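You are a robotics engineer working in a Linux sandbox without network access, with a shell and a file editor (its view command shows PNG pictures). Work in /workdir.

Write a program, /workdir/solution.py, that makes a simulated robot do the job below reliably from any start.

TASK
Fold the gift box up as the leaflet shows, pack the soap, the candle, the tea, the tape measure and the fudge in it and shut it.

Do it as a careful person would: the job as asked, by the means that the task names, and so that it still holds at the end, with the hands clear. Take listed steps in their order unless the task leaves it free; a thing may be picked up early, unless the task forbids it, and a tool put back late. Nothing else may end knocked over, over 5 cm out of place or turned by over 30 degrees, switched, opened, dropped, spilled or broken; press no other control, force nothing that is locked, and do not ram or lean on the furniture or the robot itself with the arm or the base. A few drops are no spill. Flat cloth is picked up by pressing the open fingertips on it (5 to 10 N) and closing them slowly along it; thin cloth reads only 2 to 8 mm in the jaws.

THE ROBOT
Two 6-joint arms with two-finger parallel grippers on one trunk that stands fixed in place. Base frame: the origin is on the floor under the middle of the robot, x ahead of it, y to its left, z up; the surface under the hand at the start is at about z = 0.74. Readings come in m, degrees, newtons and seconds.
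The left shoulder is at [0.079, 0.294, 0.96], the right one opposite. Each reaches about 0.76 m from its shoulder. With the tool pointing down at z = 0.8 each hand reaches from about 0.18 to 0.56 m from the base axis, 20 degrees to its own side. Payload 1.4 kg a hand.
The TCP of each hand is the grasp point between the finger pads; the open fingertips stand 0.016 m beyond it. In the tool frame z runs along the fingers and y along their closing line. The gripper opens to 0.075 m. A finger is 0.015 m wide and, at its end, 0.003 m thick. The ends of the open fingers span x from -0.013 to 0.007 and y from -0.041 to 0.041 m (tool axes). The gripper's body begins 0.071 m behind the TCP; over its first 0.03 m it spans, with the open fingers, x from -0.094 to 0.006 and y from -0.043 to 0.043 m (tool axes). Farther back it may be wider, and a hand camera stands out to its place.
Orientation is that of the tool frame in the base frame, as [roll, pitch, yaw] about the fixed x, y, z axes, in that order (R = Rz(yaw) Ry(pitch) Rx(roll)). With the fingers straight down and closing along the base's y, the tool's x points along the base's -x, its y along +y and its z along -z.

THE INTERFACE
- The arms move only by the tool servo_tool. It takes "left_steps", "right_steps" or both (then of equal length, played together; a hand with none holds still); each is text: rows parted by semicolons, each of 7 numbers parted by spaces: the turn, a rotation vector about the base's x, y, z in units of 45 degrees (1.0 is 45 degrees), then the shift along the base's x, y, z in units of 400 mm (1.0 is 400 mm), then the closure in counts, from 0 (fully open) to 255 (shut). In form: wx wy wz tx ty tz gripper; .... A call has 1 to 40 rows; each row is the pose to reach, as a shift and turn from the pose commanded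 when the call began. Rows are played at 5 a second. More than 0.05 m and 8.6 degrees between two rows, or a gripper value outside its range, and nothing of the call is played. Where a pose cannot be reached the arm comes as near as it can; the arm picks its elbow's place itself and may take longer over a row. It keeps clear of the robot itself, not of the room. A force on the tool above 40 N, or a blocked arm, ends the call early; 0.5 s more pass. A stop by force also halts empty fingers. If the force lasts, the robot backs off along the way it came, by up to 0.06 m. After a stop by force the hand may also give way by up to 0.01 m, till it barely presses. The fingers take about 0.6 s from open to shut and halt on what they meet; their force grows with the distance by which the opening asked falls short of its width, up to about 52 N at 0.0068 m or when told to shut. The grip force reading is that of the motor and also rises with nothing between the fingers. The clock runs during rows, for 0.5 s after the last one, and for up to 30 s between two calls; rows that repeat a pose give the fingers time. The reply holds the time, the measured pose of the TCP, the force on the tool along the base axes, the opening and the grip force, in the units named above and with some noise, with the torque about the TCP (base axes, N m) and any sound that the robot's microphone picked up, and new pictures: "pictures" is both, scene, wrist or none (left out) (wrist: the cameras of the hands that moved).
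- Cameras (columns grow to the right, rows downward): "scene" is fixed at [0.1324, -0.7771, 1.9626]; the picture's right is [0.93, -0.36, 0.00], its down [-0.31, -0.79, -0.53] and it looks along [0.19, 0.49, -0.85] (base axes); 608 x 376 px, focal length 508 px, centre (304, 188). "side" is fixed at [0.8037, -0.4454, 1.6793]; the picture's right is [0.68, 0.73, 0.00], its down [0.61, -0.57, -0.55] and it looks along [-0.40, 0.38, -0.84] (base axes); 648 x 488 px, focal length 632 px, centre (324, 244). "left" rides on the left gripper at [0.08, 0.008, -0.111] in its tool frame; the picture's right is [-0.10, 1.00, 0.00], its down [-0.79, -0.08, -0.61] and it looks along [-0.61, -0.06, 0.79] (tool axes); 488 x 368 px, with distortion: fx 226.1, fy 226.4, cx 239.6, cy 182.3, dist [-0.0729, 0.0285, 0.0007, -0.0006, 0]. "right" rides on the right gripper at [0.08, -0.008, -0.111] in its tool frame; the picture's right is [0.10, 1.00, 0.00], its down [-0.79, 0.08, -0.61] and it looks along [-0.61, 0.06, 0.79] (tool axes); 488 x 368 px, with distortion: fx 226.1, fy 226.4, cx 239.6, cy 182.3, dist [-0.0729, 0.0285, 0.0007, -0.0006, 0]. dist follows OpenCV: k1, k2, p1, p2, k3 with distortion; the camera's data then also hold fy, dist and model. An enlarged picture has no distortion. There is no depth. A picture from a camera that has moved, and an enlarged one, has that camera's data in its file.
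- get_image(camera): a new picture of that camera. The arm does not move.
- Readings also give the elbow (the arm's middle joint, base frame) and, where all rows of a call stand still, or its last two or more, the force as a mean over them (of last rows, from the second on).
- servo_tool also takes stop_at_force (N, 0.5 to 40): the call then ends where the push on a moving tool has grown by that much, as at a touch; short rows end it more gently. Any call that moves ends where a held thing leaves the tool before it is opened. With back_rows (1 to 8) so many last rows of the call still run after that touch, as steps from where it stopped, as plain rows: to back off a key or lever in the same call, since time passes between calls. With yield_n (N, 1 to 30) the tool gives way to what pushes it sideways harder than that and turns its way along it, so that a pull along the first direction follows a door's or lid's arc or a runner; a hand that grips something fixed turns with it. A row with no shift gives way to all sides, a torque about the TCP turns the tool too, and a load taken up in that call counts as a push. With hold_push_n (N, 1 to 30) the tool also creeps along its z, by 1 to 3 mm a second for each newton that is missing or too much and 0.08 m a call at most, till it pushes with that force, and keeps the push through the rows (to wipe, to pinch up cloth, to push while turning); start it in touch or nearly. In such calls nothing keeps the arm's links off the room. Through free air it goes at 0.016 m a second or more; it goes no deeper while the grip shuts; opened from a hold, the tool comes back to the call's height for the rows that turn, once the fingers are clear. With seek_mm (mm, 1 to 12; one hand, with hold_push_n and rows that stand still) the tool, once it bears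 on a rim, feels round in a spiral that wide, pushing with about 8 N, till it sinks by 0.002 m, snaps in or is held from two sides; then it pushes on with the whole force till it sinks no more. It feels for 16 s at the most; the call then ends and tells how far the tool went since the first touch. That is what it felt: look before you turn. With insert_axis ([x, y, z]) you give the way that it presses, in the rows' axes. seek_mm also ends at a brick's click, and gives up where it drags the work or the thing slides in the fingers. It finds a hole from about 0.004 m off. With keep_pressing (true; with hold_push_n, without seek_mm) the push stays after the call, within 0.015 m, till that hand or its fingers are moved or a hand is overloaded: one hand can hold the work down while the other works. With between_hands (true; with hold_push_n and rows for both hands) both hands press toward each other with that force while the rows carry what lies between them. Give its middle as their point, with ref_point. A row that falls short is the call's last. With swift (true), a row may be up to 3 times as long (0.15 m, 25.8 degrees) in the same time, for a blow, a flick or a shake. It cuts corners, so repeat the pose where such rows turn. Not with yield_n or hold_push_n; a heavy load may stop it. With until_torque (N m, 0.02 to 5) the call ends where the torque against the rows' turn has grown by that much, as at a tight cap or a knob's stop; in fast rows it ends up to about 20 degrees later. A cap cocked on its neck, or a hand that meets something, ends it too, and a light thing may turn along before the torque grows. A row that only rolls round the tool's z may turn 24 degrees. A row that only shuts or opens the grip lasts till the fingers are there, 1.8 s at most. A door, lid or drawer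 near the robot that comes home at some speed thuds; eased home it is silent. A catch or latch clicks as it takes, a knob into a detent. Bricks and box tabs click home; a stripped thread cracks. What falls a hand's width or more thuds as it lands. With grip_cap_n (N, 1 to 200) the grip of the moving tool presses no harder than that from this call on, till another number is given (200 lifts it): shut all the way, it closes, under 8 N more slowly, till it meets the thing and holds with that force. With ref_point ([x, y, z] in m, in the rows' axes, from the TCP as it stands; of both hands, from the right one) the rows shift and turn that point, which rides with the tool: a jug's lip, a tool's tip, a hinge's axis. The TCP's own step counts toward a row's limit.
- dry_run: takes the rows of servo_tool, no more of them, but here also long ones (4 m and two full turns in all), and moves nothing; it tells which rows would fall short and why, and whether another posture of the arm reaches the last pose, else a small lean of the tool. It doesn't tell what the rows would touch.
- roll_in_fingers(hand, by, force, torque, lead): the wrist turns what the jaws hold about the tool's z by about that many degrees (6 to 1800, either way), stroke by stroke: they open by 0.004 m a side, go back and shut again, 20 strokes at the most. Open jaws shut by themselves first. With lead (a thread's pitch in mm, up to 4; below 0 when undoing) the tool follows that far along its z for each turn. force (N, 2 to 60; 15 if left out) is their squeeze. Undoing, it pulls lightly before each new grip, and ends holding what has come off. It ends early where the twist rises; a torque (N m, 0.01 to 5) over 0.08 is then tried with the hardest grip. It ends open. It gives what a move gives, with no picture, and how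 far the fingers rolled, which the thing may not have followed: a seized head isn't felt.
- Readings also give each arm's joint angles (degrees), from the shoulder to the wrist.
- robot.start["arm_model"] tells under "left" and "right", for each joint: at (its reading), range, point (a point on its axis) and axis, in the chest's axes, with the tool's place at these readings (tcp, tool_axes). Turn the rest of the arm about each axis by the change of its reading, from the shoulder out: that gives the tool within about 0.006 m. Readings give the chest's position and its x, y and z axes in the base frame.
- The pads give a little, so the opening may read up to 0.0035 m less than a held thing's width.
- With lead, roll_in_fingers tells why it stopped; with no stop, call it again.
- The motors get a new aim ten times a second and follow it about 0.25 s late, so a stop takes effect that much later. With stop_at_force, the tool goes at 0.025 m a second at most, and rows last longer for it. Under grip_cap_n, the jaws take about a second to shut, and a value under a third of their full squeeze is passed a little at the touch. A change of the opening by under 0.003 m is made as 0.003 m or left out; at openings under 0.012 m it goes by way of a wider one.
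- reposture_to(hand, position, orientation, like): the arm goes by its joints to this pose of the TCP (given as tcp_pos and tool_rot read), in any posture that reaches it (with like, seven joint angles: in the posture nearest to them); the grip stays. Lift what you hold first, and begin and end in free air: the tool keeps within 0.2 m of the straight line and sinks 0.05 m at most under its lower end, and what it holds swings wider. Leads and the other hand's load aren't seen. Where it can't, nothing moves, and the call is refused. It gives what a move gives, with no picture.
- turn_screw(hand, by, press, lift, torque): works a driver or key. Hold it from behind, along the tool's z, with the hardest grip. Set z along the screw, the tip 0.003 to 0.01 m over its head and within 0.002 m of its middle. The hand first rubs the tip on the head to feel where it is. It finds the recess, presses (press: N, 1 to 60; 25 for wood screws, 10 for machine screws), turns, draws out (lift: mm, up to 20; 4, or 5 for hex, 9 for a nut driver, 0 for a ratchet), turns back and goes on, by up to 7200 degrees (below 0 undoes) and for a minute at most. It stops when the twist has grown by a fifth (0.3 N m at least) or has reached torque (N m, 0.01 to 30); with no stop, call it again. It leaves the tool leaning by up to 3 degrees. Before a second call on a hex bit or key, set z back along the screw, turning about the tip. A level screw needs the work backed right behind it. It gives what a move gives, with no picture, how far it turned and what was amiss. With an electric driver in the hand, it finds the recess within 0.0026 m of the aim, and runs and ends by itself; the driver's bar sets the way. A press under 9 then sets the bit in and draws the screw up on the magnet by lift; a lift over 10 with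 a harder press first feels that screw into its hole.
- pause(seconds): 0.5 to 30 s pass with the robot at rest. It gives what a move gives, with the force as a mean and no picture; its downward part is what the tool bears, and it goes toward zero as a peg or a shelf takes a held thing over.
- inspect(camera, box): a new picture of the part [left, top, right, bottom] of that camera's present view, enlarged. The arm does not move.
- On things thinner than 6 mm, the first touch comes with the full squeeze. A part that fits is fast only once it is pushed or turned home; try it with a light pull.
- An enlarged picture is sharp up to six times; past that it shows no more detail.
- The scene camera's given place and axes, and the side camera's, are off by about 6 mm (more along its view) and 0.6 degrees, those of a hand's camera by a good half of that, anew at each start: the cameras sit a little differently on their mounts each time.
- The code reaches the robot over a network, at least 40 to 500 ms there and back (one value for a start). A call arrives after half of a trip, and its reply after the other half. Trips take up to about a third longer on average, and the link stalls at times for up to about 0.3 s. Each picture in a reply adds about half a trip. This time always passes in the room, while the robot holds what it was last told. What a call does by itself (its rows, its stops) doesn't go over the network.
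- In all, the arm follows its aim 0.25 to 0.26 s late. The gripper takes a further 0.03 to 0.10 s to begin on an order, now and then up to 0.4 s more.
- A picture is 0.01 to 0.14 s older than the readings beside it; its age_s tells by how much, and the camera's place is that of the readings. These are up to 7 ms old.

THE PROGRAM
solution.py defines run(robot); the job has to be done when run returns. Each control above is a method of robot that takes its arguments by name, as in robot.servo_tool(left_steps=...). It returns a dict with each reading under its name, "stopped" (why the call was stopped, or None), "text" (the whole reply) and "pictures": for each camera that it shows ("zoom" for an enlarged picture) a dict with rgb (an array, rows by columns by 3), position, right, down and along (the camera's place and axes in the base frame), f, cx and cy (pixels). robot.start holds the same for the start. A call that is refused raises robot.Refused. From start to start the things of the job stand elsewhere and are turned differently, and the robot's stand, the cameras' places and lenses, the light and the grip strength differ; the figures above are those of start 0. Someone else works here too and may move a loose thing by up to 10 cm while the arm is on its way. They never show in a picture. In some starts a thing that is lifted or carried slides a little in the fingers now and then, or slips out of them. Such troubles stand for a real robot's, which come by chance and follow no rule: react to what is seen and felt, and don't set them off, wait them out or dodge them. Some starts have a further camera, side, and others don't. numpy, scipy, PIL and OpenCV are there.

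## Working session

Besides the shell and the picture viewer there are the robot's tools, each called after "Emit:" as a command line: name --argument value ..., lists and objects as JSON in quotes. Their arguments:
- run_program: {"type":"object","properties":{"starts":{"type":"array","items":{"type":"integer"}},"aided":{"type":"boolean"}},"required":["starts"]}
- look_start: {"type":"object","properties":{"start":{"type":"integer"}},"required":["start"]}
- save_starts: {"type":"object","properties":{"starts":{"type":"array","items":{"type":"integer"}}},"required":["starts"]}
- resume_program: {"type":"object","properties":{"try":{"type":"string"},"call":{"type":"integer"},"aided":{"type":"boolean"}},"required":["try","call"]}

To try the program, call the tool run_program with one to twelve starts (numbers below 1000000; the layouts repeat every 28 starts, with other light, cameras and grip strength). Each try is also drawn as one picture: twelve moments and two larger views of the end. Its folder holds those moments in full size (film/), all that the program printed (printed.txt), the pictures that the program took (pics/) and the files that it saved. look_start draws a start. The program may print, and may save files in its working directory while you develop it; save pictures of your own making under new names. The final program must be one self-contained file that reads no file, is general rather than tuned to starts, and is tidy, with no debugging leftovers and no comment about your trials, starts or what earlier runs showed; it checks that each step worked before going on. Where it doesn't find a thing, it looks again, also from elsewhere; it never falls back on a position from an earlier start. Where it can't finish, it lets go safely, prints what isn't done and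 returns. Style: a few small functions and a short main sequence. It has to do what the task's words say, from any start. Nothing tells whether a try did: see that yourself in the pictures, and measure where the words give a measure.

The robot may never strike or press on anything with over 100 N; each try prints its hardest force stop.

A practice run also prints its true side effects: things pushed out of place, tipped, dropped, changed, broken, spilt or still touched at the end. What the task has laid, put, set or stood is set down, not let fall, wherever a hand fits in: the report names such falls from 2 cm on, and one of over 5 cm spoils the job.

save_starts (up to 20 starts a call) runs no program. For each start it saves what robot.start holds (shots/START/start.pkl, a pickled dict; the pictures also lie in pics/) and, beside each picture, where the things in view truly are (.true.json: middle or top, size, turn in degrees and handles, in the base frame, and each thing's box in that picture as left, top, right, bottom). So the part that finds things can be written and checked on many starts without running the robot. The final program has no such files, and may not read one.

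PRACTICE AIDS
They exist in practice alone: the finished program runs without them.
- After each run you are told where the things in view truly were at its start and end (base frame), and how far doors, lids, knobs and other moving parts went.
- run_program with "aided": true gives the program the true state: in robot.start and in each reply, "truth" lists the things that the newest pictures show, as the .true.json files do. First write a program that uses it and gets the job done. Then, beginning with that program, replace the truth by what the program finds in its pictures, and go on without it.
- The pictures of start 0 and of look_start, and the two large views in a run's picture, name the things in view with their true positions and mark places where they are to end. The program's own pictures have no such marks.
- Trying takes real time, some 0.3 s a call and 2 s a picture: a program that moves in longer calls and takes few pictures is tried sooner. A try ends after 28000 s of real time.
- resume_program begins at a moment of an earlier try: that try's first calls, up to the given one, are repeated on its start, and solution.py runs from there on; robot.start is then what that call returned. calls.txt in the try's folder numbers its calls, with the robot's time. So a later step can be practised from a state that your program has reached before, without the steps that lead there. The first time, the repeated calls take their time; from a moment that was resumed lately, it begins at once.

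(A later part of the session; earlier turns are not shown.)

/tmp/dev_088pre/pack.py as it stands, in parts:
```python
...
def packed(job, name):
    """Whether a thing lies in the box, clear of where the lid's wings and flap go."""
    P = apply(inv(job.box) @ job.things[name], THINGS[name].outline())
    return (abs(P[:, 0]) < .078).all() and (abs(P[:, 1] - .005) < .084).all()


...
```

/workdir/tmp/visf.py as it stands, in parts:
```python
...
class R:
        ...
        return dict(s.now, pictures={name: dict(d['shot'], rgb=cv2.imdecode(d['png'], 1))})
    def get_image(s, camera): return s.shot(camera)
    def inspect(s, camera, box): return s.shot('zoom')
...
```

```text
truly, at the end (base frame, m): gift box middle [0.415, 0.01, 0.741], turned 180.0 degrees; soap middle [0.467, -0.012, 0.753], turned 91.0 degrees; gift box inside top [0.415, 0.009, 0.743], turned 180.0 degrees; candle middle [0.41, -0.042, 0.753], turned 166.0 degrees; tea middle [0.452, 0.054, 0.753], turned 175.0 degrees; tape measure middle [0.369, 0.004, 0.752], turned 89.0 degrees; fudge middle [0.38, 0.063, 0.753], turned 179.0 degrees
truly, parts that move: gift box right front ear turns from 90 (shut) to 0 (open) degrees: -0 at the start, -41.9 to 160.2 on the way, 89.6 at the end; gift box front wall turns from 90 (shut) to 0 (open) degrees: -0 at the start, -0.9 to 90.6 on the way, 89.5 at the end; gift box wall top turns from 90 (shut) to 0 (open) degrees: -0 at the start, -0.5 to 97.5 on the way, 81.3 at the end; gift box inner wall turns from 90 (shut) to 0 (open) degrees: 0 at the start, 0 to 108.9 on the way, 97.8 at the end; gift box right side turns from 90 (shut) to 0 (open) degrees: 0 at the start, 0 to 152.5 on the way, 89.6 at the end; gift box left front ear turns from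 90 (shut) to 0 (open) degrees: -0 at the start, -31.2 to 161 on the way, 89.6 at the end; gift box left side turns from 90 (shut) to 0 (open) degrees: 0 at the start, 0 to 149.6 on the way, 89.6 at the end; gift box right back ear turns from 90 (shut) to 0 (open) degrees: 0 at the start, -42.2 to 163 on the way, 89.4 at the end
At 76 s, done with finding the box and the things.
At 182 s, done with making room.
At 623 s, done with folding the sides up.
At 838 s, done with turning the ears in.
At 944 s, done with rolling the front wall in.
At 1366 s, done with folding the lid's flap and wings up.
At 1546 s, done with packing.
At 1693 s, done with shutting the lid.
The box is folded, packed and shut.

start 144: the program ran to its end; ended at 2332 s after 1012 calls; force stops 3, the hardest at 40 N; side effects: none; picture: runs/097_start144/film.png
truly, at the start (base frame, m): gift box middle [0.444, 0.082, 0.741], turned -149.0 degrees; soap middle [0.673, 0.398, 0.75], turned -88.0 degrees; gift box inside top [0.445, 0.08, 0.743], turned -149.0 degrees; candle middle [0.528, 0.436, 0.75], turned 18.0 degrees; tea middle [0.317, 0.33, 0.75], turned -117.0 degrees; tape measure middle [0.51, -0.372, 0.749], turned 36.0 degrees; fudge middle [0.316, -0.167, 0.75], turned 99.0 degrees; gift box inner wall middle [0.356, 0.229, 0.741], turned to 0.0 degrees (shut 90.0, open 0.0); gift box wall top middle [0.37, 0.205, 0.741], turned to 0.0 degrees (shut 90.0, open 0.0); gift box front wall middle [0.384, 0.181, 0.741], turned to -0.0 degrees (shut 90.0, open 0.0); gift box left front ear middle [0.479, 0.24, 0.742], turned to -0.0 degrees (shut 90.0, open 0.0); gift box right front ear middle [0.289, 0.125, 0.741], turned to -0.0 degrees (shut 90.0, open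 0.0); gift box left side middle [0.54, 0.139, 0.741], turned to -0.0 degrees (shut 90.0, open 0.0); gift box right side middle [0.349, 0.024, 0.741], turned to -0.0 degrees (shut 90.0, open 0.0); gift box right back ear middle [0.409, -0.075, 0.741], turned to 0.0 degrees (shut 90.0, open 0.0); gift box back wall middle [0.505, -0.018, 0.741], turned to 0.0 degrees (shut 90.0, open 0.0)
truly, at the end (base frame, m): gift box middle [0.413, 0.044, 0.741], turned -180.0 degrees; soap middle [0.459, 0.027, 0.753], turned 90.0 degrees; gift box inside top [0.413, 0.042, 0.743], turned -180.0 degrees; candle middle [0.403, -0.008, 0.753], turned 169.0 degrees; tea middle [0.45, 0.09, 0.753], turned -180.0 degrees; tape measure middle [0.37, 0.037, 0.752], turned 3.0 degrees; fudge middle [0.38, 0.092, 0.753], turned -180.0 degrees
truly, parts that move: gift box inner wall turns from 90 (shut) to 0 (open) degrees: 0 at the start, -0.7 to 109.2 on the way, 98.6 at the end; gift box wall top turns from 90 (shut) to 0 (open) degrees: 0 at the start, -0.3 to 97.5 on the way, 80.5 at the end; gift box front wall turns from 90 (shut) to 0 (open) degrees: -0 at the start, -2.2 to 90.6 on the way, 89.5 at the end; gift box left front ear turns from 90 (shut) to 0 (open) degrees: -0 at the start, -38.2 to 161.3 on the way, 89.6 at the end; gift box right front ear turns from 90 (shut) to 0 (open) degrees: -0 at the start, -31.2 to 160.2 on the way, 89.6 at the end; gift box left side turns from 90 (shut) to 0 (open) degrees: -0 at the start, -0 to 151.3 on the way, 89.6 at the end; gift box right side turns from 90 (shut) to 0 (open) degrees: -0 at the start, -0 to 149.4 on the way, 89.6 at the end; gift box right back ear turns from 90 (shut) to 0 (open) degrees: 0 at the start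, -31.7 to 163.2 on the way, 89.7 at the end
At 83 s, done with finding the box and the things.
Letting go of the fudge: stopped in row 4 (right hand): the held thing left the tool; the commanded pose is now the measured one.
At 288 s, done with making room.
Letting go of the box: stopped in row 4 (left hand): the force on the tool passed its limit at 40 N (the readings are from after the stop); the commanded pose is now the measured one.
Letting go of the box: stopped in row 2 (left hand): the force on the tool passed its limit at 40 N (the readings are from after the stop); the commanded pose is now the measured one.
Letting go of the box: stopped in row 7 (left hand): the force on the tool passed its limit at 40 N (the readings are from after the stop); the commanded pose is now the measured one.
Trouble in folding the sides up: the panel LS does not stay up.
At 1080 s, done with folding the sides up.
At 1303 s, done with turning the ears in.
At 1411 s, done with rolling the front wall in.
Letting go of the box: the finger missed the edge.
At 2005 s, done with folding the lid's flap and wings up.
Letting go of the tape measure: stopped in row 6 (right hand): the held thing left the tool; the commanded pose is now the measured one.
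At 2181 s, done with packing.
At 2331 s, done with shutting the lid.
The box is folded, packed and shut.

start 146: the program ran to its end; ended at 1667 s after 714 calls; force stops 1, the hardest at 43 N; side effects: none; picture: runs/097_start146/film.png
truly, at the start (base frame, m): gift box middle [0.475, 0.12, 0.741], turned 156.0 degrees; soap middle [0.416, 0.468, 0.75], turned -36.0 degrees; gift box inside top [0.474, 0.118, 0.743], turned 156.0 degrees; candle middle [0.592, 0.562, 0.75], turned -60.0 degrees; tea middle [0.754, 0.336, 0.75], turned 39.0 degrees; tape measure middle [0.433, -0.287, 0.749], turned -128.0 degrees; fudge middle [0.572, -0.341, 0.75], turned 95.0 degrees; gift box right lid wing middle [0.29, -0.051, 0.741], turned to 0.0 degrees (shut 90.0, open 0.0); gift box lid middle [0.384, -0.089, 0.741], turned to 0.0 degrees (shut 90.0, open 0.0); gift box right back ear middle [0.327, 0.058, 0.741], turned to 0.0 degrees (shut 90.0, open 0.0); gift box lid flap middle [0.341, -0.186, 0.741], turned to 0.0 degrees (shut 90.0, open 0.0); gift box back wall middle [0.428, 0.013, 0.741], turned to -0.0 degrees (shut 90.0, open 0.0); gift box left lid wing middle [0.475, -0.132, 0.741], turned to 0.0 degrees (shut 90.0, open 0.0); gift box right side middle [0.373, 0.164, 0.741], turned to 0.0 degrees (shut 90.0, open 0.0); gift box left back ear middle [0.53, -0.031, 0.741], turned to 0.0 degrees (shut 90.0, open 0.0); gift box right front ear middle [0.42, 0.272, 0.741], turned to -0.0 degrees (shut 90.0, open 0.0)
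truly, at the end (base frame, m): gift box middle [0.445, -0.015, 0.741], turned 178.0 degrees; soap middle [0.494, -0.037, 0.753], turned 87.0 degrees; gift box inside top [0.445, -0.016, 0.743], turned 178.0 degrees; candle middle [0.431, -0.066, 0.753], turned 164.0 degrees; tea middle [0.489, 0.029, 0.753], turned -3.0 degrees; tape measure middle [0.397, -0.016, 0.752], turned 89.0 degrees; fudge middle [0.415, 0.04, 0.753], turned -5.0 degrees
truly, parts that move: gift box right lid wing turns from 90 (shut) to 0 (open) degrees: 0 at the start, 0 to 168.8 on the way, 89.9 at the end; gift box lid turns from 90 (shut) to 0 (open) degrees: 0 at the start, -1.2 to 94.7 on the way, 94.6 at the end; gift box right back ear turns from 90 (shut) to 0 (open) degrees: 0 at the start, -28.1 to 162.8 on the way, 89.5 at the end; gift box lid flap turns from 90 (shut) to 0 (open) degrees: 0 at the start, 0 to 127.7 on the way, 85.1 at the end; gift box back wall turns from 90 (shut) to 0 (open) degrees: -0 at the start, -2.4 to 90.5 on the way, 87.5 at the end; gift box left lid wing turns from 90 (shut) to 0 (open) degrees: 0 at the start, 0 to 164.9 on the way, 88.7 at the end; gift box right side turns from 90 (shut) to 0 (open) degrees: 0 at the start, 0 to 148.6 on the way, 91.4 at the end; gift box left back ear turns from 90 (shut) to 0 (open) degrees: 0 at the start, -38.2 to 162.5 on the way, 89.4 at the end
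At 74 s, done with finding the box and the things.
At 207 s, done with making room.
At 620 s, done with folding the sides up.
At 832 s, done with turning the ears in.
Letting go of the box: stopped in row 11 (left hand): the force on the tool passed its limit at 43 N (the readings are from after the stop); the commanded pose is now the measured one.
At 926 s, done with rolling the front wall in.
At 1330 s, done with folding the lid's flap and wings up.
At 1512 s, done with packing.
At 1667 s, done with shutting the lid.
The box is folded, packed and shut.

start 150: the program ran to its end; ended at 2120 s after 894 calls; force stops 3, the hardest at 40 N; side effects: none; picture: runs/097_start150/film.png
truly, at the start (base frame, m): gift box middle [0.531, 0.075, 0.741], turned 153.0 degrees; soap middle [0.416, 0.338, 0.75], turned 52.0 degrees; gift box inside top [0.53, 0.073, 0.743], turned 153.0 degrees; candle middle [0.667, 0.327, 0.75], turned -81.0 degrees; tea middle [0.563, 0.348, 0.75], turned -1.0 degrees; tape measure middle [0.517, -0.313, 0.749], turned -168.0 degrees; fudge middle [0.736, -0.309, 0.75], turned 160.0 degrees; gift box right lid wing middle [0.335, -0.083, 0.741], turned to 0.0 degrees (shut 90.0, open 0.0); gift box lid middle [0.426, -0.127, 0.741], turned to 0.0 degrees (shut 90.0, open 0.0); gift box lid flap middle [0.377, -0.221, 0.741], turned to 0.0 degrees (shut 90.0, open 0.0); gift box right back ear middle [0.379, 0.023, 0.741], turned to 0.0 degrees (shut 90.0, open 0.0); gift box back wall middle [0.477, -0.028, 0.741], turned to -0.0 degrees (shut 90.0, open 0.0); gift box left lid wing middle [0.514, -0.176, 0.741], turned to 0.0 degrees (shut 90.0, open 0.0); gift box right side middle [0.432, 0.126, 0.741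], turned to 0.0 degrees (shut 90.0, open 0.0); gift box left back ear middle [0.576, -0.079, 0.741], turned to 0.0 degrees (shut 90.0, open 0.0); gift box left side middle [0.629, 0.024, 0.741], turned to 0.0 degrees (shut 90.0, open 0.0)
truly, at the end (base frame, m): gift box middle [0.447, 0.042, 0.741], turned -179.0 degrees; gift box inside top [0.447, 0.04, 0.743], turned -179.0 degrees; candle middle [0.442, -0.006, 0.753], turned 73.0 degrees; tea middle [0.488, 0.083, 0.753], turned 0.0 degrees; tape measure middle [0.406, 0.036, 0.752], turned -179.0 degrees; fudge middle [0.417, 0.096, 0.753], turned 173.0 degrees
truly, parts that move: gift box right lid wing turns from 90 (shut) to 0 (open) degrees: 0 at the start, 0 to 166.4 on the way, 91 at the end; gift box lid turns from 90 (shut) to 0 (open) degrees: 0 at the start, -1.1 to 94.5 on the way, 94.5 at the end; gift box lid flap turns from 90 (shut) to 0 (open) degrees: 0 at the start, 0 to 126.7 on the way, 85.2 at the end; gift box right back ear turns from 90 (shut) to 0 (open) degrees: 0 at the start, -25.4 to 163.4 on the way, 89.5 at the end; gift box back wall turns from 90 (shut) to 0 (open) degrees: -0 at the start, -1.3 to 90.5 on the way, 87.8 at the end; gift box left lid wing turns from 90 (shut) to 0 (open) degrees: 0 at the start, 0 to 158.8 on the way, 87.9 at the end; gift box right side turns from 90 (shut) to 0 (open) degrees: 0 at the start, 0 to 147.5 on the way, 89.8 at the end; gift box left back ear turns from 90 (shut) to 0 (open) degrees: 0 at the start, -27 to 163.8 on the way, 89.4 at the end
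At 83 s, done with finding the box and the things.
Trouble in making room: the things cannot be cleared away.
At 588 s, done with making room.
Letting go of the box: stopped in row 40 (right hand): the arm was blocked (hand on something outside); the commanded pose is now the measured one.
Letting go of the box: stopped in row 4 (left hand): the force on the tool passed its limit at 40 N (the readings are from after the stop); the commanded pose is now the measured one.
Letting go of the box: stopped in row 5 (left hand): the force on the tool passed its limit at 40 N (the readings are from after the stop); the commanded pose is now the measured one.
Letting go of the box: stopped in row 4 (left hand): the force on the tool passed its limit at 40 N (the readings are from after the stop); the commanded pose is now the measured one.
At 1086 s, done with folding the sides up.
At 1308 s, done with turning the ears in.
At 1414 s, done with rolling the front wall in.
At 1783 s, done with folding the lid's flap and wings up.
At 1976 s, done with packing.
At 2119 s, done with shutting the lid.
The box is folded, packed and shut.

start 151: the program ran to its end; ended at 1571 s after 684 calls; force stops 0; side effects: none; picture: runs/097_start151/film.png
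truly, at the start (base frame, m): gift box middle [0.433, -0.115, 0.741], turned -159.0 degrees; soap middle [0.449, 0.16, 0.75], turned -42.0 degrees; gift box inside top [0.433, -0.116, 0.743], turned -159.0 degrees; candle middle [0.572, 0.109, 0.75], turned -21.0 degrees; tea middle [0.41, 0.265, 0.75], turned -27.0 degrees; tape measure middle [0.339, -0.516, 0.749], turned 0.0 degrees; fudge middle [0.45, -0.538, 0.75], turned -35.0 degrees; gift box right back ear middle [0.371, -0.263, 0.741], turned to 0.0 degrees (shut 90.0, open 0.0); gift box right side middle [0.329, -0.155, 0.741], turned to 0.0 degrees (shut 90.0, open 0.0); gift box back wall middle [0.475, -0.223, 0.741], turned to -0.0 degrees (shut 90.0, open 0.0); gift box right lid wing middle [0.422, -0.366, 0.741], turned to 0.0 degrees (shut 90.0, open 0.0); gift box right front ear middle [0.287, -0.045, 0.741], turned to -0.0 degrees (shut 90.0, open 0.0); gift box lid middle [0.515, -0.327, 0.741], turned to 0.0 degrees (shut 90.0, open 0.0); gift box front wall middle [0.391, -0.006, 0.741], turned to -0.0 degrees (shut 90.0, open 0.0); gift box wall top middle [0.381, 0.02, 0.741], turned to -0.0 degrees (shut 90.0, open 0.0); gift box left back ear middle [0.578, -0.182, 0.741], turned to 0.0 degrees (shut 90.0, open 0.0)
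truly, at the end (base frame, m): gift box middle [0.393, -0.001, 0.741], turned -178.0 degrees; soap middle [0.441, -0.022, 0.753], turned -88.0 degrees; gift box inside top [0.393, -0.003, 0.743], turned -178.0 degrees; tea middle [0.431, 0.044, 0.753], turned 2.0 degrees; tape measure middle [0.347, -0.006, 0.752], turned 87.0 degrees; fudge middle [0.36, 0.049, 0.753], turned 2.0 degrees
truly, parts that move: gift box right back ear turns from 90 (shut) to 0 (open) degrees: 0 at the start, -39.9 to 163.4 on the way, 89.4 at the end; gift box right side turns from 90 (shut) to 0 (open) degrees: 0 at the start, 0 to 151.9 on the way, 89.6 at the end; gift box back wall turns from 90 (shut) to 0 (open) degrees: -0 at the start, -1.9 to 90.5 on the way, 87.6 at the end; gift box right lid wing turns from 90 (shut) to 0 (open) degrees: 0 at the start, 0 to 169.4 on the way, 90.9 at the end; gift box right front ear turns from 90 (shut) to 0 (open) degrees: -0 at the start, -39.5 to 160.5 on the way, 89.6 at the end; gift box lid turns from 90 (shut) to 0 (open) degrees: 0 at the start, -1.2 to 94.7 on the way, 94.6 at the end; gift box front wall turns from 90 (shut) to 0 (open) degrees: -0 at the start, -1.5 to 90.8 on the way, 89.5 at the end; gift box wall top turns from 90 (shut) to 0 (open) degrees: -0 at the start, -0.5 to 97.4 on the way, 79.7 at the end
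At 74 s, done with finding the box and the things.
At 146 s, done with making room.
At 597 s, done with folding the sides up.
At 807 s, done with turning the ears in.
At 898 s, done with rolling the front wall in.
At 1256 s, done with folding the lid's flap and wings up.
At 1431 s, done with packing.
At 1571 s, done with shutting the lid.
The box is folded, packed and shut.

start 153: the program ran to its end; ended at 1826 s after 768 calls; force stops 2, the hardest at 40 N; side effects: none; picture: runs/097_start153/film.png
truly, at the start (base frame, m): gift box middle [0.376, -0.247, 0.741], turned 20.0 degrees; soap middle [0.318, 0.227, 0.75], turned 83.0 degrees; gift box inside top [0.375, -0.245, 0.743], turned 20.0 degrees; candle middle [0.42, 0.179, 0.75], turned 41.0 degrees; tea middle [0.406, 0.364, 0.75], turned -57.0 degrees; tape measure middle [0.476, -0.503, 0.749], turned -16.0 degrees; fudge middle [0.352, -0.525, 0.75], turned 58.0 degrees; gift box lid flap middle [0.264, 0.068, 0.741], turned to 0.0 degrees (shut 90.0, open 0.0); gift box left side middle [0.271, -0.284, 0.741], turned to 0.0 degrees (shut 90.0, open 0.0); gift box lid middle [0.3, -0.033, 0.741], turned to -0.0 degrees (shut 90.0, open 0.0); gift box left lid wing middle [0.203, -0.063, 0.741], turned to 0.0 degrees (shut 90.0, open 0.0); gift box left front ear middle [0.311, -0.395, 0.741], turned to -0.0 degrees (shut 90.0, open 0.0); gift box right lid wing middle [0.394, 0.004, 0.741], turned to 0.0 degrees (shut 90.0, open 0.0); gift box front wall middle [0.415, -0.356, 0.741], turned to -0.0 degrees (shut 90.0, open 0.0); gift box left back ear middle [0.233, -0.175, 0.741], turned to 0.0 degrees (shut 90.0, open 0.0); gift box back wall middle [0.337, -0.137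, 0.741], turned to -0.0 degrees (shut 90.0, open 0.0)
truly, at the end (base frame, m): gift box middle [0.417, 0.013, 0.741], turned 2.0 degrees; soap middle [0.368, 0.03, 0.753], turned -87.0 degrees; gift box inside top [0.417, 0.015, 0.743], turned 2.0 degrees; candle middle [0.419, 0.064, 0.753], turned -33.0 degrees; tea middle [0.38, -0.033, 0.753], turned -177.0 degrees; tape measure middle [0.465, 0.02, 0.752], turned 3.0 degrees; fudge middle [0.456, -0.037, 0.753], turned -179.0 degrees
truly, parts that move: gift box lid flap turns from 90 (shut) to 0 (open) degrees: 0 at the start, 0 to 130.8 on the way, 85.1 at the end; gift box left side turns from 90 (shut) to 0 (open) degrees: 0 at the start, 0 to 146.5 on the way, 89.6 at the end; gift box lid turns from 90 (shut) to 0 (open) degrees: -0 at the start, -1.2 to 94.6 on the way, 94.6 at the end; gift box left lid wing turns from 90 (shut) to 0 (open) degrees: 0 at the start, 0 to 170 on the way, 90.5 at the end; gift box left front ear turns from 90 (shut) to 0 (open) degrees: -0 at the start, -22.8 to 160.1 on the way, 89.6 at the end; gift box right lid wing turns from 90 (shut) to 0 (open) degrees: 0 at the start, 0 to 169.5 on the way, 91.1 at the end; gift box front wall turns from 90 (shut) to 0 (open) degrees: -0 at the start, -0.8 to 91.4 on the way, 89.5 at the end; gift box left back ear turns from 90 (shut) to 0 (open) degrees: 0 at the start, -23.1 to 163 on the way, 89.5 at the end
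At 86 s, done with finding the box and the things.
At 178 s, done with making room.
Letting go of the box: stopped in row 4 (right hand): the force on the tool passed its limit at 40 N (the readings are from after the stop); the commanded pose is now the measured one.
Letting go of the box: stopped in row 6 (right hand): the force on the tool passed its limit at 40 N (the readings are from after the stop); the commanded pose is now the measured one.
At 722 s, done with folding the sides up.
At 929 s, done with turning the ears in.
At 1037 s, done with rolling the front wall in.
At 1482 s, done with folding the lid's flap and wings up.
At 1664 s, done with packing.
At 1826 s, done with shutting the lid.
The box is folded, packed and shut.

start 156: the program ran to its end; ended at 1688 s after 735 calls; force stops 1, the hardest at 40 N; side effects: none; picture: runs/097_start156/film.png
truly, at the start (base frame, m): gift box middle [0.33, 0.12, 0.741], turned -155.0 degrees; soap middle [0.357, 0.344, 0.75], turned 43.0 degrees; gift box inside top [0.33, 0.118, 0.743], turned -155.0 degrees; candle middle [0.595, 0.401, 0.75], turned -35.0 degrees; tea middle [0.485, 0.372, 0.75], turned -91.0 degrees; tape measure middle [0.398, -0.37, 0.749], turned -25.0 degrees; fudge middle [0.277, -0.307, 0.75], turned -164.0 degrees; gift box right back ear middle [0.279, -0.032, 0.741], turned to 0.0 degrees (shut 90.0, open 0.0); gift box left front ear middle [0.38, 0.273, 0.741], turned to -0.0 degrees (shut 90.0, open 0.0); gift box wall top middle [0.268, 0.25, 0.741], turned to -0.0 degrees (shut 90.0, open 0.0); gift box front wall middle [0.28, 0.225, 0.741], turned to -0.0 degrees (shut 90.0, open 0.0); gift box inner wall middle [0.256, 0.275, 0.741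], turned to 0.0 degrees (shut 90.0, open 0.0); gift box right lid wing middle [0.337, -0.132, 0.741], turned to 0.0 degrees (shut 90.0, open 0.0); gift box right side middle [0.229, 0.072, 0.741], turned to 0.0 degrees (shut 90.0, open 0.0); gift box back wall middle [0.379, 0.015, 0.741], turned to -0.0 degrees (shut 90.0, open 0.0); gift box left side middle [0.43, 0.167, 0.741], turned to 0.0 degrees (shut 90.0, open 0.0)
truly, at the end (base frame, m): gift box middle [0.451, 0.02, 0.741], turned 166.0 degrees; soap middle [0.496, -0.014, 0.753], turned -104.0 degrees; candle middle [0.435, -0.027, 0.753], turned -35.0 degrees; tea middle [0.503, 0.053, 0.753], turned 166.0 degrees; tape measure middle [0.405, 0.026, 0.752], turned 75.0 degrees; fudge middle [0.429, 0.079, 0.753], turned 166.0 degrees
truly, parts that move: gift box right back ear turns from 90 (shut) to 0 (open) degrees: 0 at the start, -28.1 to 163.3 on the way, 89.5 at the end; gift box left front ear turns from 90 (shut) to 0 (open) degrees: -0 at the start, -27.8 to 161.1 on the way, 89.6 at the end; gift box wall top turns from 90 (shut) to 0 (open) degrees: -0 at the start, -0.6 to 97.2 on the way, 80.1 at the end; gift box front wall turns from 90 (shut) to 0 (open) degrees: -0 at the start, -1 to 91 on the way, 89.5 at the end; gift box inner wall turns from 90 (shut) to 0 (open) degrees: 0 at the start, -0.4 to 108.4 on the way, 99 at the end; gift box right lid wing turns from 90 (shut) to 0 (open) degrees: 0 at the start, 0 to 169.5 on the way, 90.1 at the end; gift box right side turns from 90 (shut) to 0 (open) degrees: 0 at the start, 0 to 148.6 on the way, 91.3 at the end; gift box back wall turns from 90 (shut) to 0 (open) degrees: -0 at the start, -0.7 to 90.5 on the way, 87.6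 at the end
At 77 s, done with finding the box and the things.
At 218 s, done with making room.
Letting go of the box: stopped in row 5 (left hand): the force on the tool passed its limit at 40 N (the readings are from after the stop); the commanded pose is now the measured one.
At 662 s, done with folding the sides up.
At 858 s, done with turning the ears in.
At 963 s, done with rolling the front wall in.
At 1412 s, done with folding the lid's flap and wings up.
At 1562 s, done with packing.
At 1687 s, done with shutting the lid.
The box is folded, packed and shut.

start 157: the program ran to its end; ended at 1911 s after 716 calls; force stops 0; side effects: none; picture: runs/097_start157/film.png
truly, at the start (base frame, m): gift box middle [0.459, 0.054, 0.741], turned -169.0 degrees; soap middle [0.401, 0.303, 0.75], turned -60.0 degrees; gift box inside top [0.459, 0.052, 0.743], turned -169.0 degrees; candle middle [0.563, 0.3, 0.75], turned -89.0 degrees; tea middle [0.62, 0.197, 0.75], turned -64.0 degrees; tape measure middle [0.397, -0.464, 0.749], turned -47.0 degrees; fudge middle [0.522, -0.453, 0.75], turned -89.0 degrees; gift box right back ear middle [0.371, -0.081, 0.741], turned to 0.0 degrees (shut 90.0, open 0.0); gift box right lid wing middle [0.402, -0.192, 0.741], turned to 0.0 degrees (shut 90.0, open 0.0); gift box right side middle [0.35, 0.033, 0.741], turned to 0.0 degrees (shut 90.0, open 0.0); gift box lid middle [0.501, -0.17, 0.741], turned to 0.0 degrees (shut 90.0, open 0.0); gift box back wall middle [0.481, -0.061, 0.741], turned to -0.0 degrees (shut 90.0, open 0.0); gift box lid flap middle [0.521, -0.274, 0.741], turned to 0.0 degrees (shut 90.0, open 0.0); gift box inner wall middle [0.428, 0.222, 0.741], turned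 to 0.0 degrees (shut 90.0, open 0.0); gift box right front ear middle [0.328, 0.149, 0.741], turned to -0.0 degrees (shut 90.0, open 0.0); gift box left lid wing middle [0.601, -0.154, 0.741], turned to 0.0 degrees (shut 90.0, open 0.0)
truly, at the end (base frame, m): gift box middle [0.455, 0.01, 0.741], turned 178.0 degrees; gift box inside top [0.455, 0.008, 0.743], turned 178.0 degrees; candle middle [0.448, -0.039, 0.753], turned 27.0 degrees; tea middle [0.497, 0.055, 0.753], turned -2.0 degrees; tape measure middle [0.407, 0.007, 0.752], turned 89.0 degrees; fudge middle [0.422, 0.06, 0.753], turned -2.0 degrees
truly, parts that move: gift box right back ear turns from 90 (shut) to 0 (open) degrees: 0 at the start, -31.9 to 163.2 on the way, 89.5 at the end; gift box right lid wing turns from 90 (shut) to 0 (open) degrees: 0 at the start, 0 to 166.1 on the way, 91.3 at the end; gift box right side turns from 90 (shut) to 0 (open) degrees: 0 at the start, 0 to 149.7 on the way, 89.7 at the end; gift box lid turns from 90 (shut) to 0 (open) degrees: 0 at the start, -1.2 to 94.5 on the way, 94.5 at the end; gift box back wall turns from 90 (shut) to 0 (open) degrees: -0 at the start, -2.9 to 90.5 on the way, 87.7 at the end; gift box lid flap turns from 90 (shut) to 0 (open) degrees: 0 at the start, 0 to 130.7 on the way, 85.2 at the end; gift box inner wall turns from 90 (shut) to 0 (open) degrees: 0 at the start, -0.3 to 109.2 on the way, 98.9 at the end; gift box right front ear turns from 90 (shut) to 0 (open) degrees: -0 at the start, -31.5 to 160.7 on the way, 89.6 at the end
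At 89 s, done with finding the box and the things.
At 270 s, done with making room.
At 709 s, done with folding the sides up.
At 945 s, done with turning the ears in.
At 1058 s, done with rolling the front wall in.
At 1508 s, done with folding the lid's flap and wings up.
Letting go of the soap: stopped in row 9 (left hand): the held thing left the tool; the commanded pose is now the measured one.
At 1746 s, done with packing.
At 1909 s, done with shutting the lid.
The box is folded, packed and shut.

start 158: the program ran to its end; ended at 1804 s after 689 calls; force stops 0; side effects: none; picture: runs/097_start158/film.png
truly, at the start (base frame, m): gift box middle [0.527, 0.019, 0.741], turned -166.0 degrees; soap middle [0.553, 0.302, 0.75], turned -85.0 degrees; gift box inside top [0.527, 0.018, 0.743], turned -166.0 degrees; candle middle [0.439, 0.276, 0.75], turned -164.0 degrees; tea middle [0.646, 0.286, 0.75], turned -103.0 degrees; tape measure middle [0.559, -0.436, 0.749], turned 172.0 degrees; fudge middle [0.442, -0.535, 0.75], turned -137.0 degrees; gift box right lid wing middle [0.482, -0.228, 0.741], turned to 0.0 degrees (shut 90.0, open 0.0); gift box lid flap middle [0.605, -0.305, 0.741], turned to 0.0 degrees (shut 90.0, open 0.0); gift box inner wall middle [0.487, 0.186, 0.741], turned to 0.0 degrees (shut 90.0, open 0.0); gift box right front ear middle [0.391, 0.108, 0.741], turned to -0.0 degrees (shut 90.0, open 0.0); gift box wall top middle [0.493, 0.16, 0.741], turned to -0.0 degrees (shut 90.0, open 0.0)
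truly, at the end (base frame, m): gift box middle [0.454, 0.038, 0.741], turned 173.0 degrees; soap middle [0.5, 0.009, 0.753], turned 83.0 degrees; gift box inside top [0.454, 0.036, 0.743], turned 173.0 degrees; candle middle [0.441, -0.014, 0.753], turned 94.0 degrees; tea middle [0.499, 0.08, 0.753], turned 171.0 degrees; fudge middle [0.43, 0.101, 0.753], turned 172.0 degrees
truly, parts that move: gift box right lid wing turns from 90 (shut) to 0 (open) degrees: 0 at the start, 0 to 168.3 on the way, 90.1 at the end; gift box lid flap turns from 90 (shut) to 0 (open) degrees: 0 at the start, 0 to 119.7 on the way, 85.8 at the end; gift box inner wall turns from 90 (shut) to 0 (open) degrees: 0 at the start, -0.2 to 111.7 on the way, 97.9 at the end; gift box right front ear turns from 90 (shut) to 0 (open) degrees: -0 at the start, -45.4 to 160.5 on the way, 89.6 at the end; gift box wall top turns from 90 (shut) to 0 (open) degrees: -0 at the start, -0.4 to 97.6 on the way, 81.1 at the end; gift box right back ear turns from 90 (shut) to 0 (open) degrees: 0 at the start, -45.8 to 163.1 on the way, 89.5 at the end; gift box front wall turns from 90 (shut) to 0 (open) degrees: -0 at the start, -0.7 to 90.9 on the way, 89.5 at the end; gift box lid turns from 90 (shut) to 0 (open) degrees: 0 at the start, -1.3 to 94.1 on the way, 94.1 at the end
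At 83 s, done with finding the box and the things.
At 197 s, done with making room.
At 695 s, done with folding the sides up.
At 960 s, done with turning the ears in.
At 1070 s, done with rolling the front wall in.
At 1455 s, done with folding the lid's flap and wings up.
At 1658 s, done with packing.
At 1803 s, done with shutting the lid.
The box is folded, packed and shut.
```

```bash
cd /workdir && cp solution.py /tmp/solution_097_final.py && ls runs/097_start141 runs/097_start141/film && python3 -c "
from PIL import Image; print(Image.open('runs/097_start141/film.png').size)"
```

```text
runs/097_start141:
calls.txt
film
film.png
pics
printed.txt
solution.py

runs/097_start141/film:
00_0s.png
01_53s.png
02_113s.png
03_186s.png
04_294s.png
05_464s.png
06_645s.png
07_845s.png
08_1052s.png
09_1302s.png
10_1611s.png
11_1890s.png
(1280, 1000)
```

View /workdir/runs/097_start141/film.png

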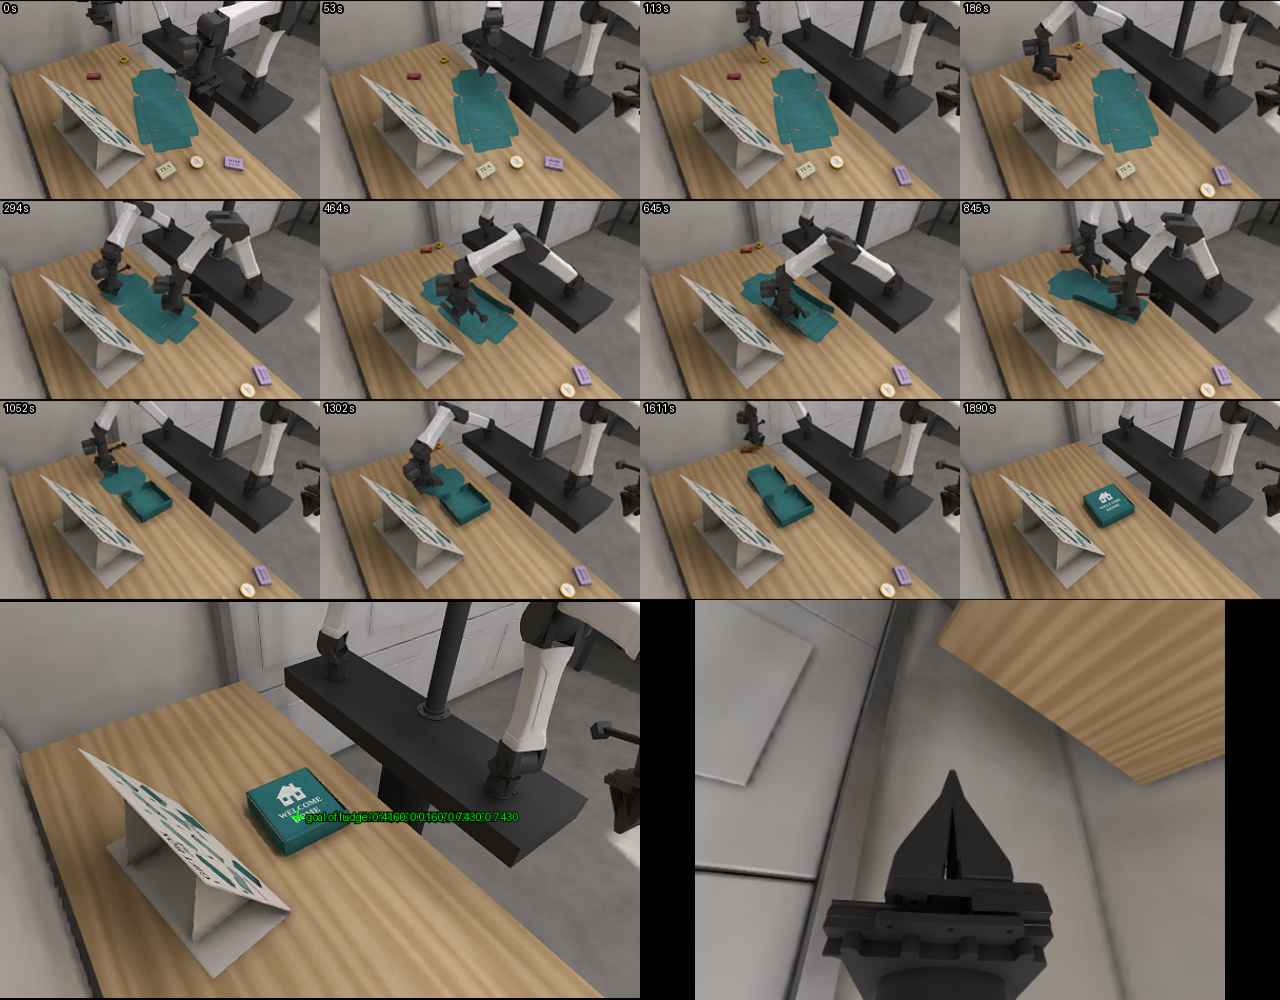

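```bash
cd /workdir && cat > tmp/ends.py <<'EOF'
import cv2, glob, numpy as np, re, os
S = [140,141,142,143,144,146,150,151,153,156,157,158]
ims = []
for s in S:
    im = cv2.imread('runs/097_start%d/film.png' % s)[602:998, :640]
    im = cv2.resize(im, (480, 297), interpolation=cv2.INTER_AREA); cv2.putText(im, str(s), (4, 20), 0, .7, (0, 255, 255), 2); ims.append(im)
cv2.imwrite('tmp/ends.png', np.vstack([np.hstack(ims[i:i+3]) for i in range(0, 12, 3)]))
ims = []
for s in S:
    d = 'runs/097_start%d/' % s
    t = float(re.search(r'At (\d+) s, done with packing', open(d + 'printed.txt').read())[1])
    calls = [l.split() for l in open(d + 'calls.txt')]
    k = max(int(c[0]) for c in calls if c[-1] == 'inspect' and float(c[1]) <= t + .6)
    npic = sum(c[-1] in ('inspect', 'get_image') for c in calls if int(c[0]) <= k)
    z = sorted(glob.glob(d + 'pics/*zoom.png'), key=lambda f: int(os.path.basename(f).split('_')[0]))
    nz = sum(c[-1] == 'inspect' for c in calls if int(c[0]) <= k)
    f = z[nz - 1]; print(s, k, npic, f)
    im = cv2.imread(f); im = np.uint8(255 * (im / 255.) ** .7)
    sc = min(480 / im.shape[1], 330 / im.shape[0]); im = cv2.resize(im, None, fx=sc, fy=sc, interpolation=cv2.INTER_AREA)
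    c = np.zeros((331, 481, 3), np.uint8); c[:im.shape[0], :im.shape[1]] = im; cv2.putText(c, str(s), (4, 20), 0, .7, (0, 255, 255), 2); ims.append(c)
cv2.imwrite('tmp/packed.png', np.vstack([np.hstack(ims[i:i+3]) for i in range(0, 12, 3)]))
EOF
python3 tmp/ends.py
```

```text
140 790 158 runs/097_start140/pics/851_zoom.png
141 746 146 runs/097_start141/pics/809_zoom.png
142 744 148 runs/097_start142/pics/808_zoom.png
143 667 133 runs/097_start143/pics/727_zoom.png
144 937 198 runs/097_start144/pics/1002_zoom.png
146 653 141 runs/097_start146/pics/714_zoom.png
150 825 236 runs/097_start150/pics/886_zoom.png
151 624 128 runs/097_start151/pics/684_zoom.png
153 707 141 runs/097_start153/pics/769_zoom.png
156 681 130 runs/097_start156/pics/743_zoom.png
157 639 133 runs/097_start157/pics/703_zoom.png
158 620 131 runs/097_start158/pics/683_zoom.png
```

View /workdir/tmp/ends.png

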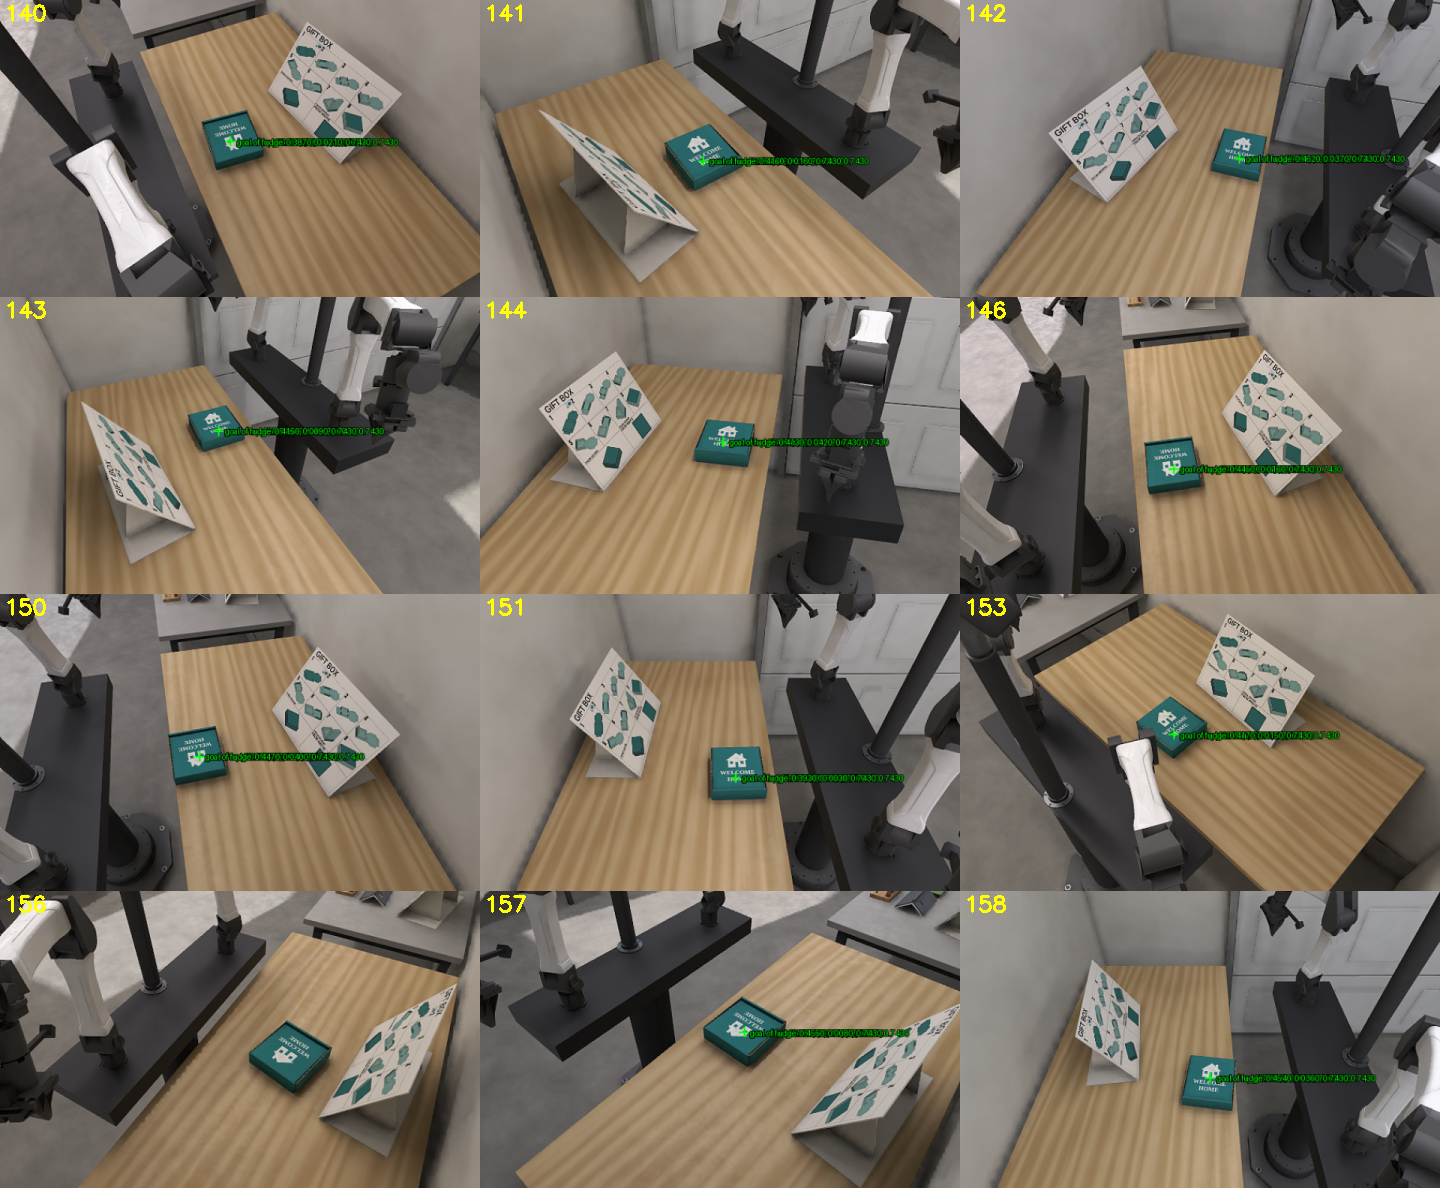

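View /workdir/tmp/packed.png

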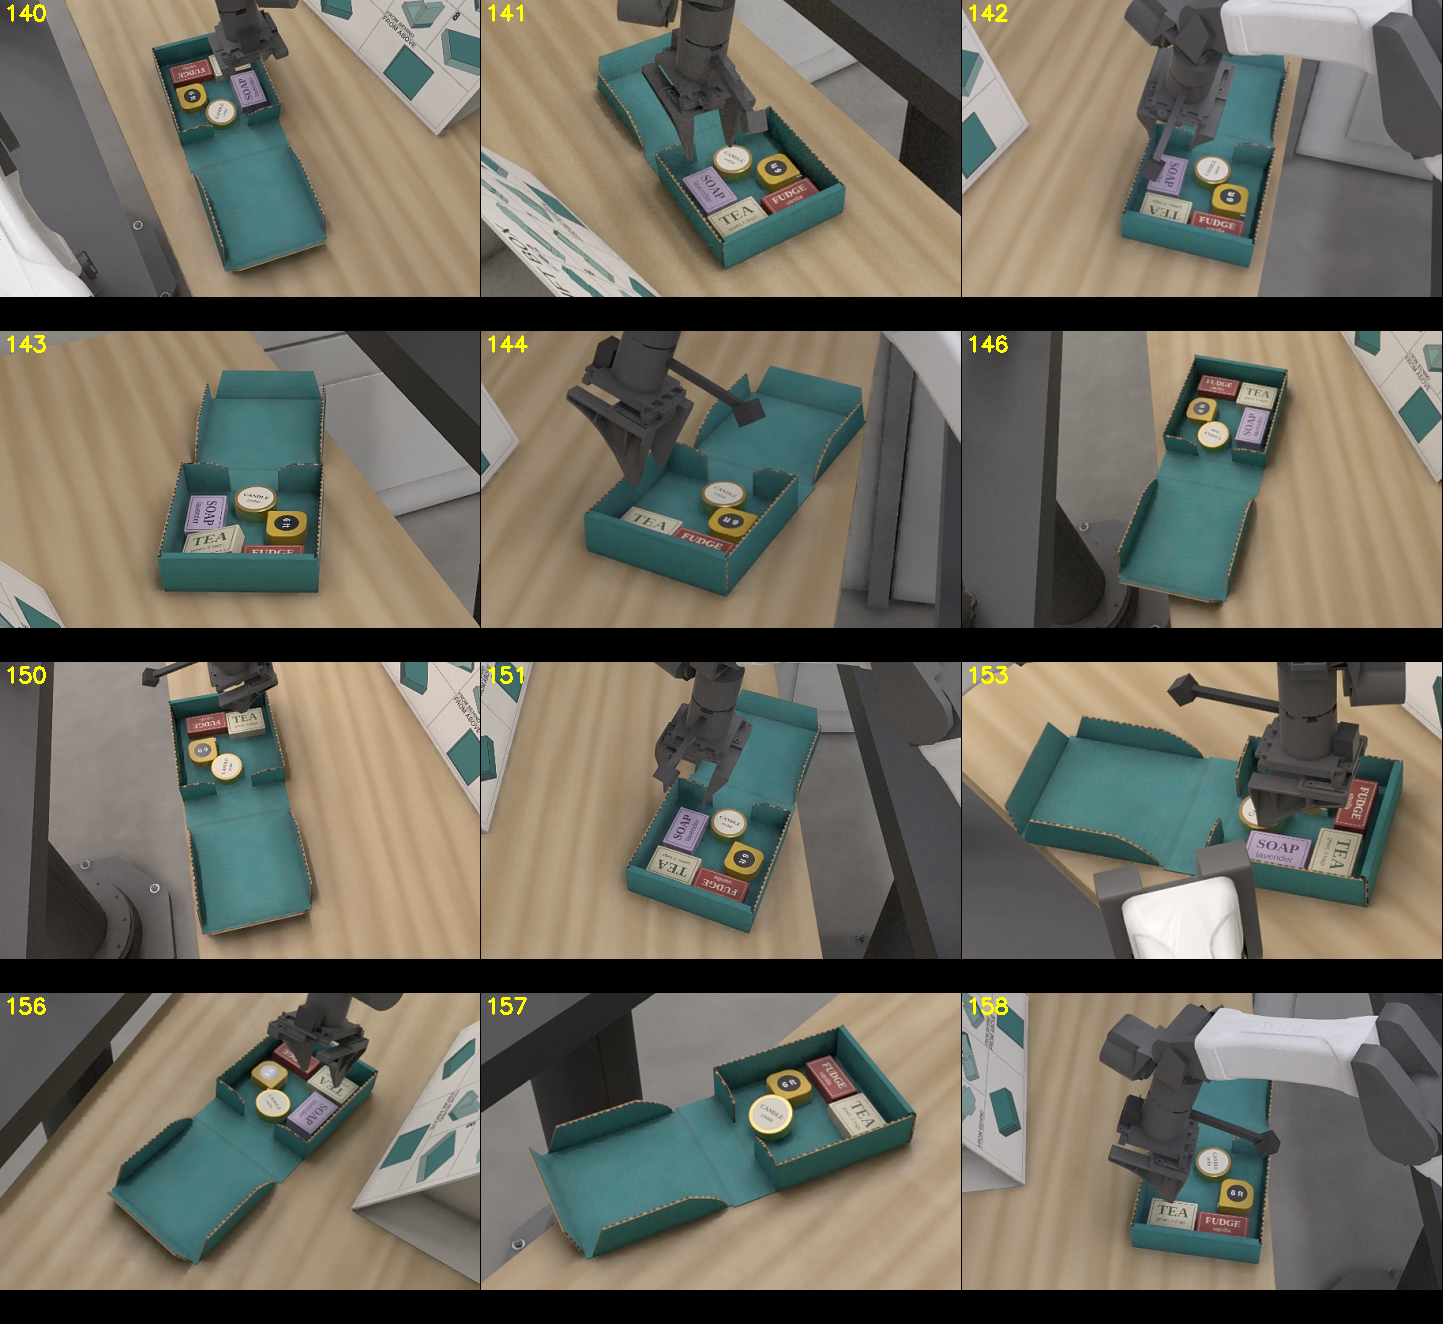

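```bash
cd /workdir && cat > tmp/ends2.py <<'EOF'
import cv2, glob, numpy as np, re, os
ims = []
for s, n in ((144, 1002), (150, 886), (157, 703), (158, 683), (143, 727)):
    d = 'runs/097_start%d/' % s
    z = sorted(glob.glob(d + 'pics/*zoom.png'), key=lambda f: int(os.path.basename(f).split('_')[0]))
    z = [f for f in z if int(os.path.basename(f).split('_')[0]) > n]
    print(s, [os.path.basename(f) for f in z])
    for f in z[:3]:
        im = cv2.imread(f); im = np.uint8(255 * (im / 255.) ** .7)
        sc = min(440 / im.shape[1], 272 / im.shape[0]); im = cv2.resize(im, None, fx=sc, fy=sc, interpolation=cv2.INTER_AREA)
        c = np.zeros((274, 442, 3), np.uint8); c[:im.shape[0], :im.shape[1]] = im; cv2.putText(c, '%d %s' % (s, os.path.basename(f)[:-9]), (4, 20), 0, .7, (0, 255, 255), 2); ims.append(c)
cv2.imwrite('tmp/packed.png', np.vstack([np.hstack(ims[i:i+3]) for i in range(0, len(ims), 3)]))
EOF
python3 tmp/ends2.py
```

```text
144 ['1017_zoom.png', '1023_zoom.png', '1037_zoom.png', '1066_zoom.png', '1068_zoom.png', '1076_zoom.png', '1078_zoom.png']
150 ['901_zoom.png', '916_zoom.png', '944_zoom.png', '946_zoom.png', '955_zoom.png', '957_zoom.png']
157 ['719_zoom.png', '726_zoom.png', '741_zoom.png', '770_zoom.png', '772_zoom.png', '780_zoom.png', '782_zoom.png']
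158 ['698_zoom.png', '713_zoom.png', '742_zoom.png', '744_zoom.png', '752_zoom.png', '754_zoom.png']
143 ['733_zoom.png', '747_zoom.png', '776_zoom.png', '778_zoom.png', '786_zoom.png', '788_zoom.png']
```

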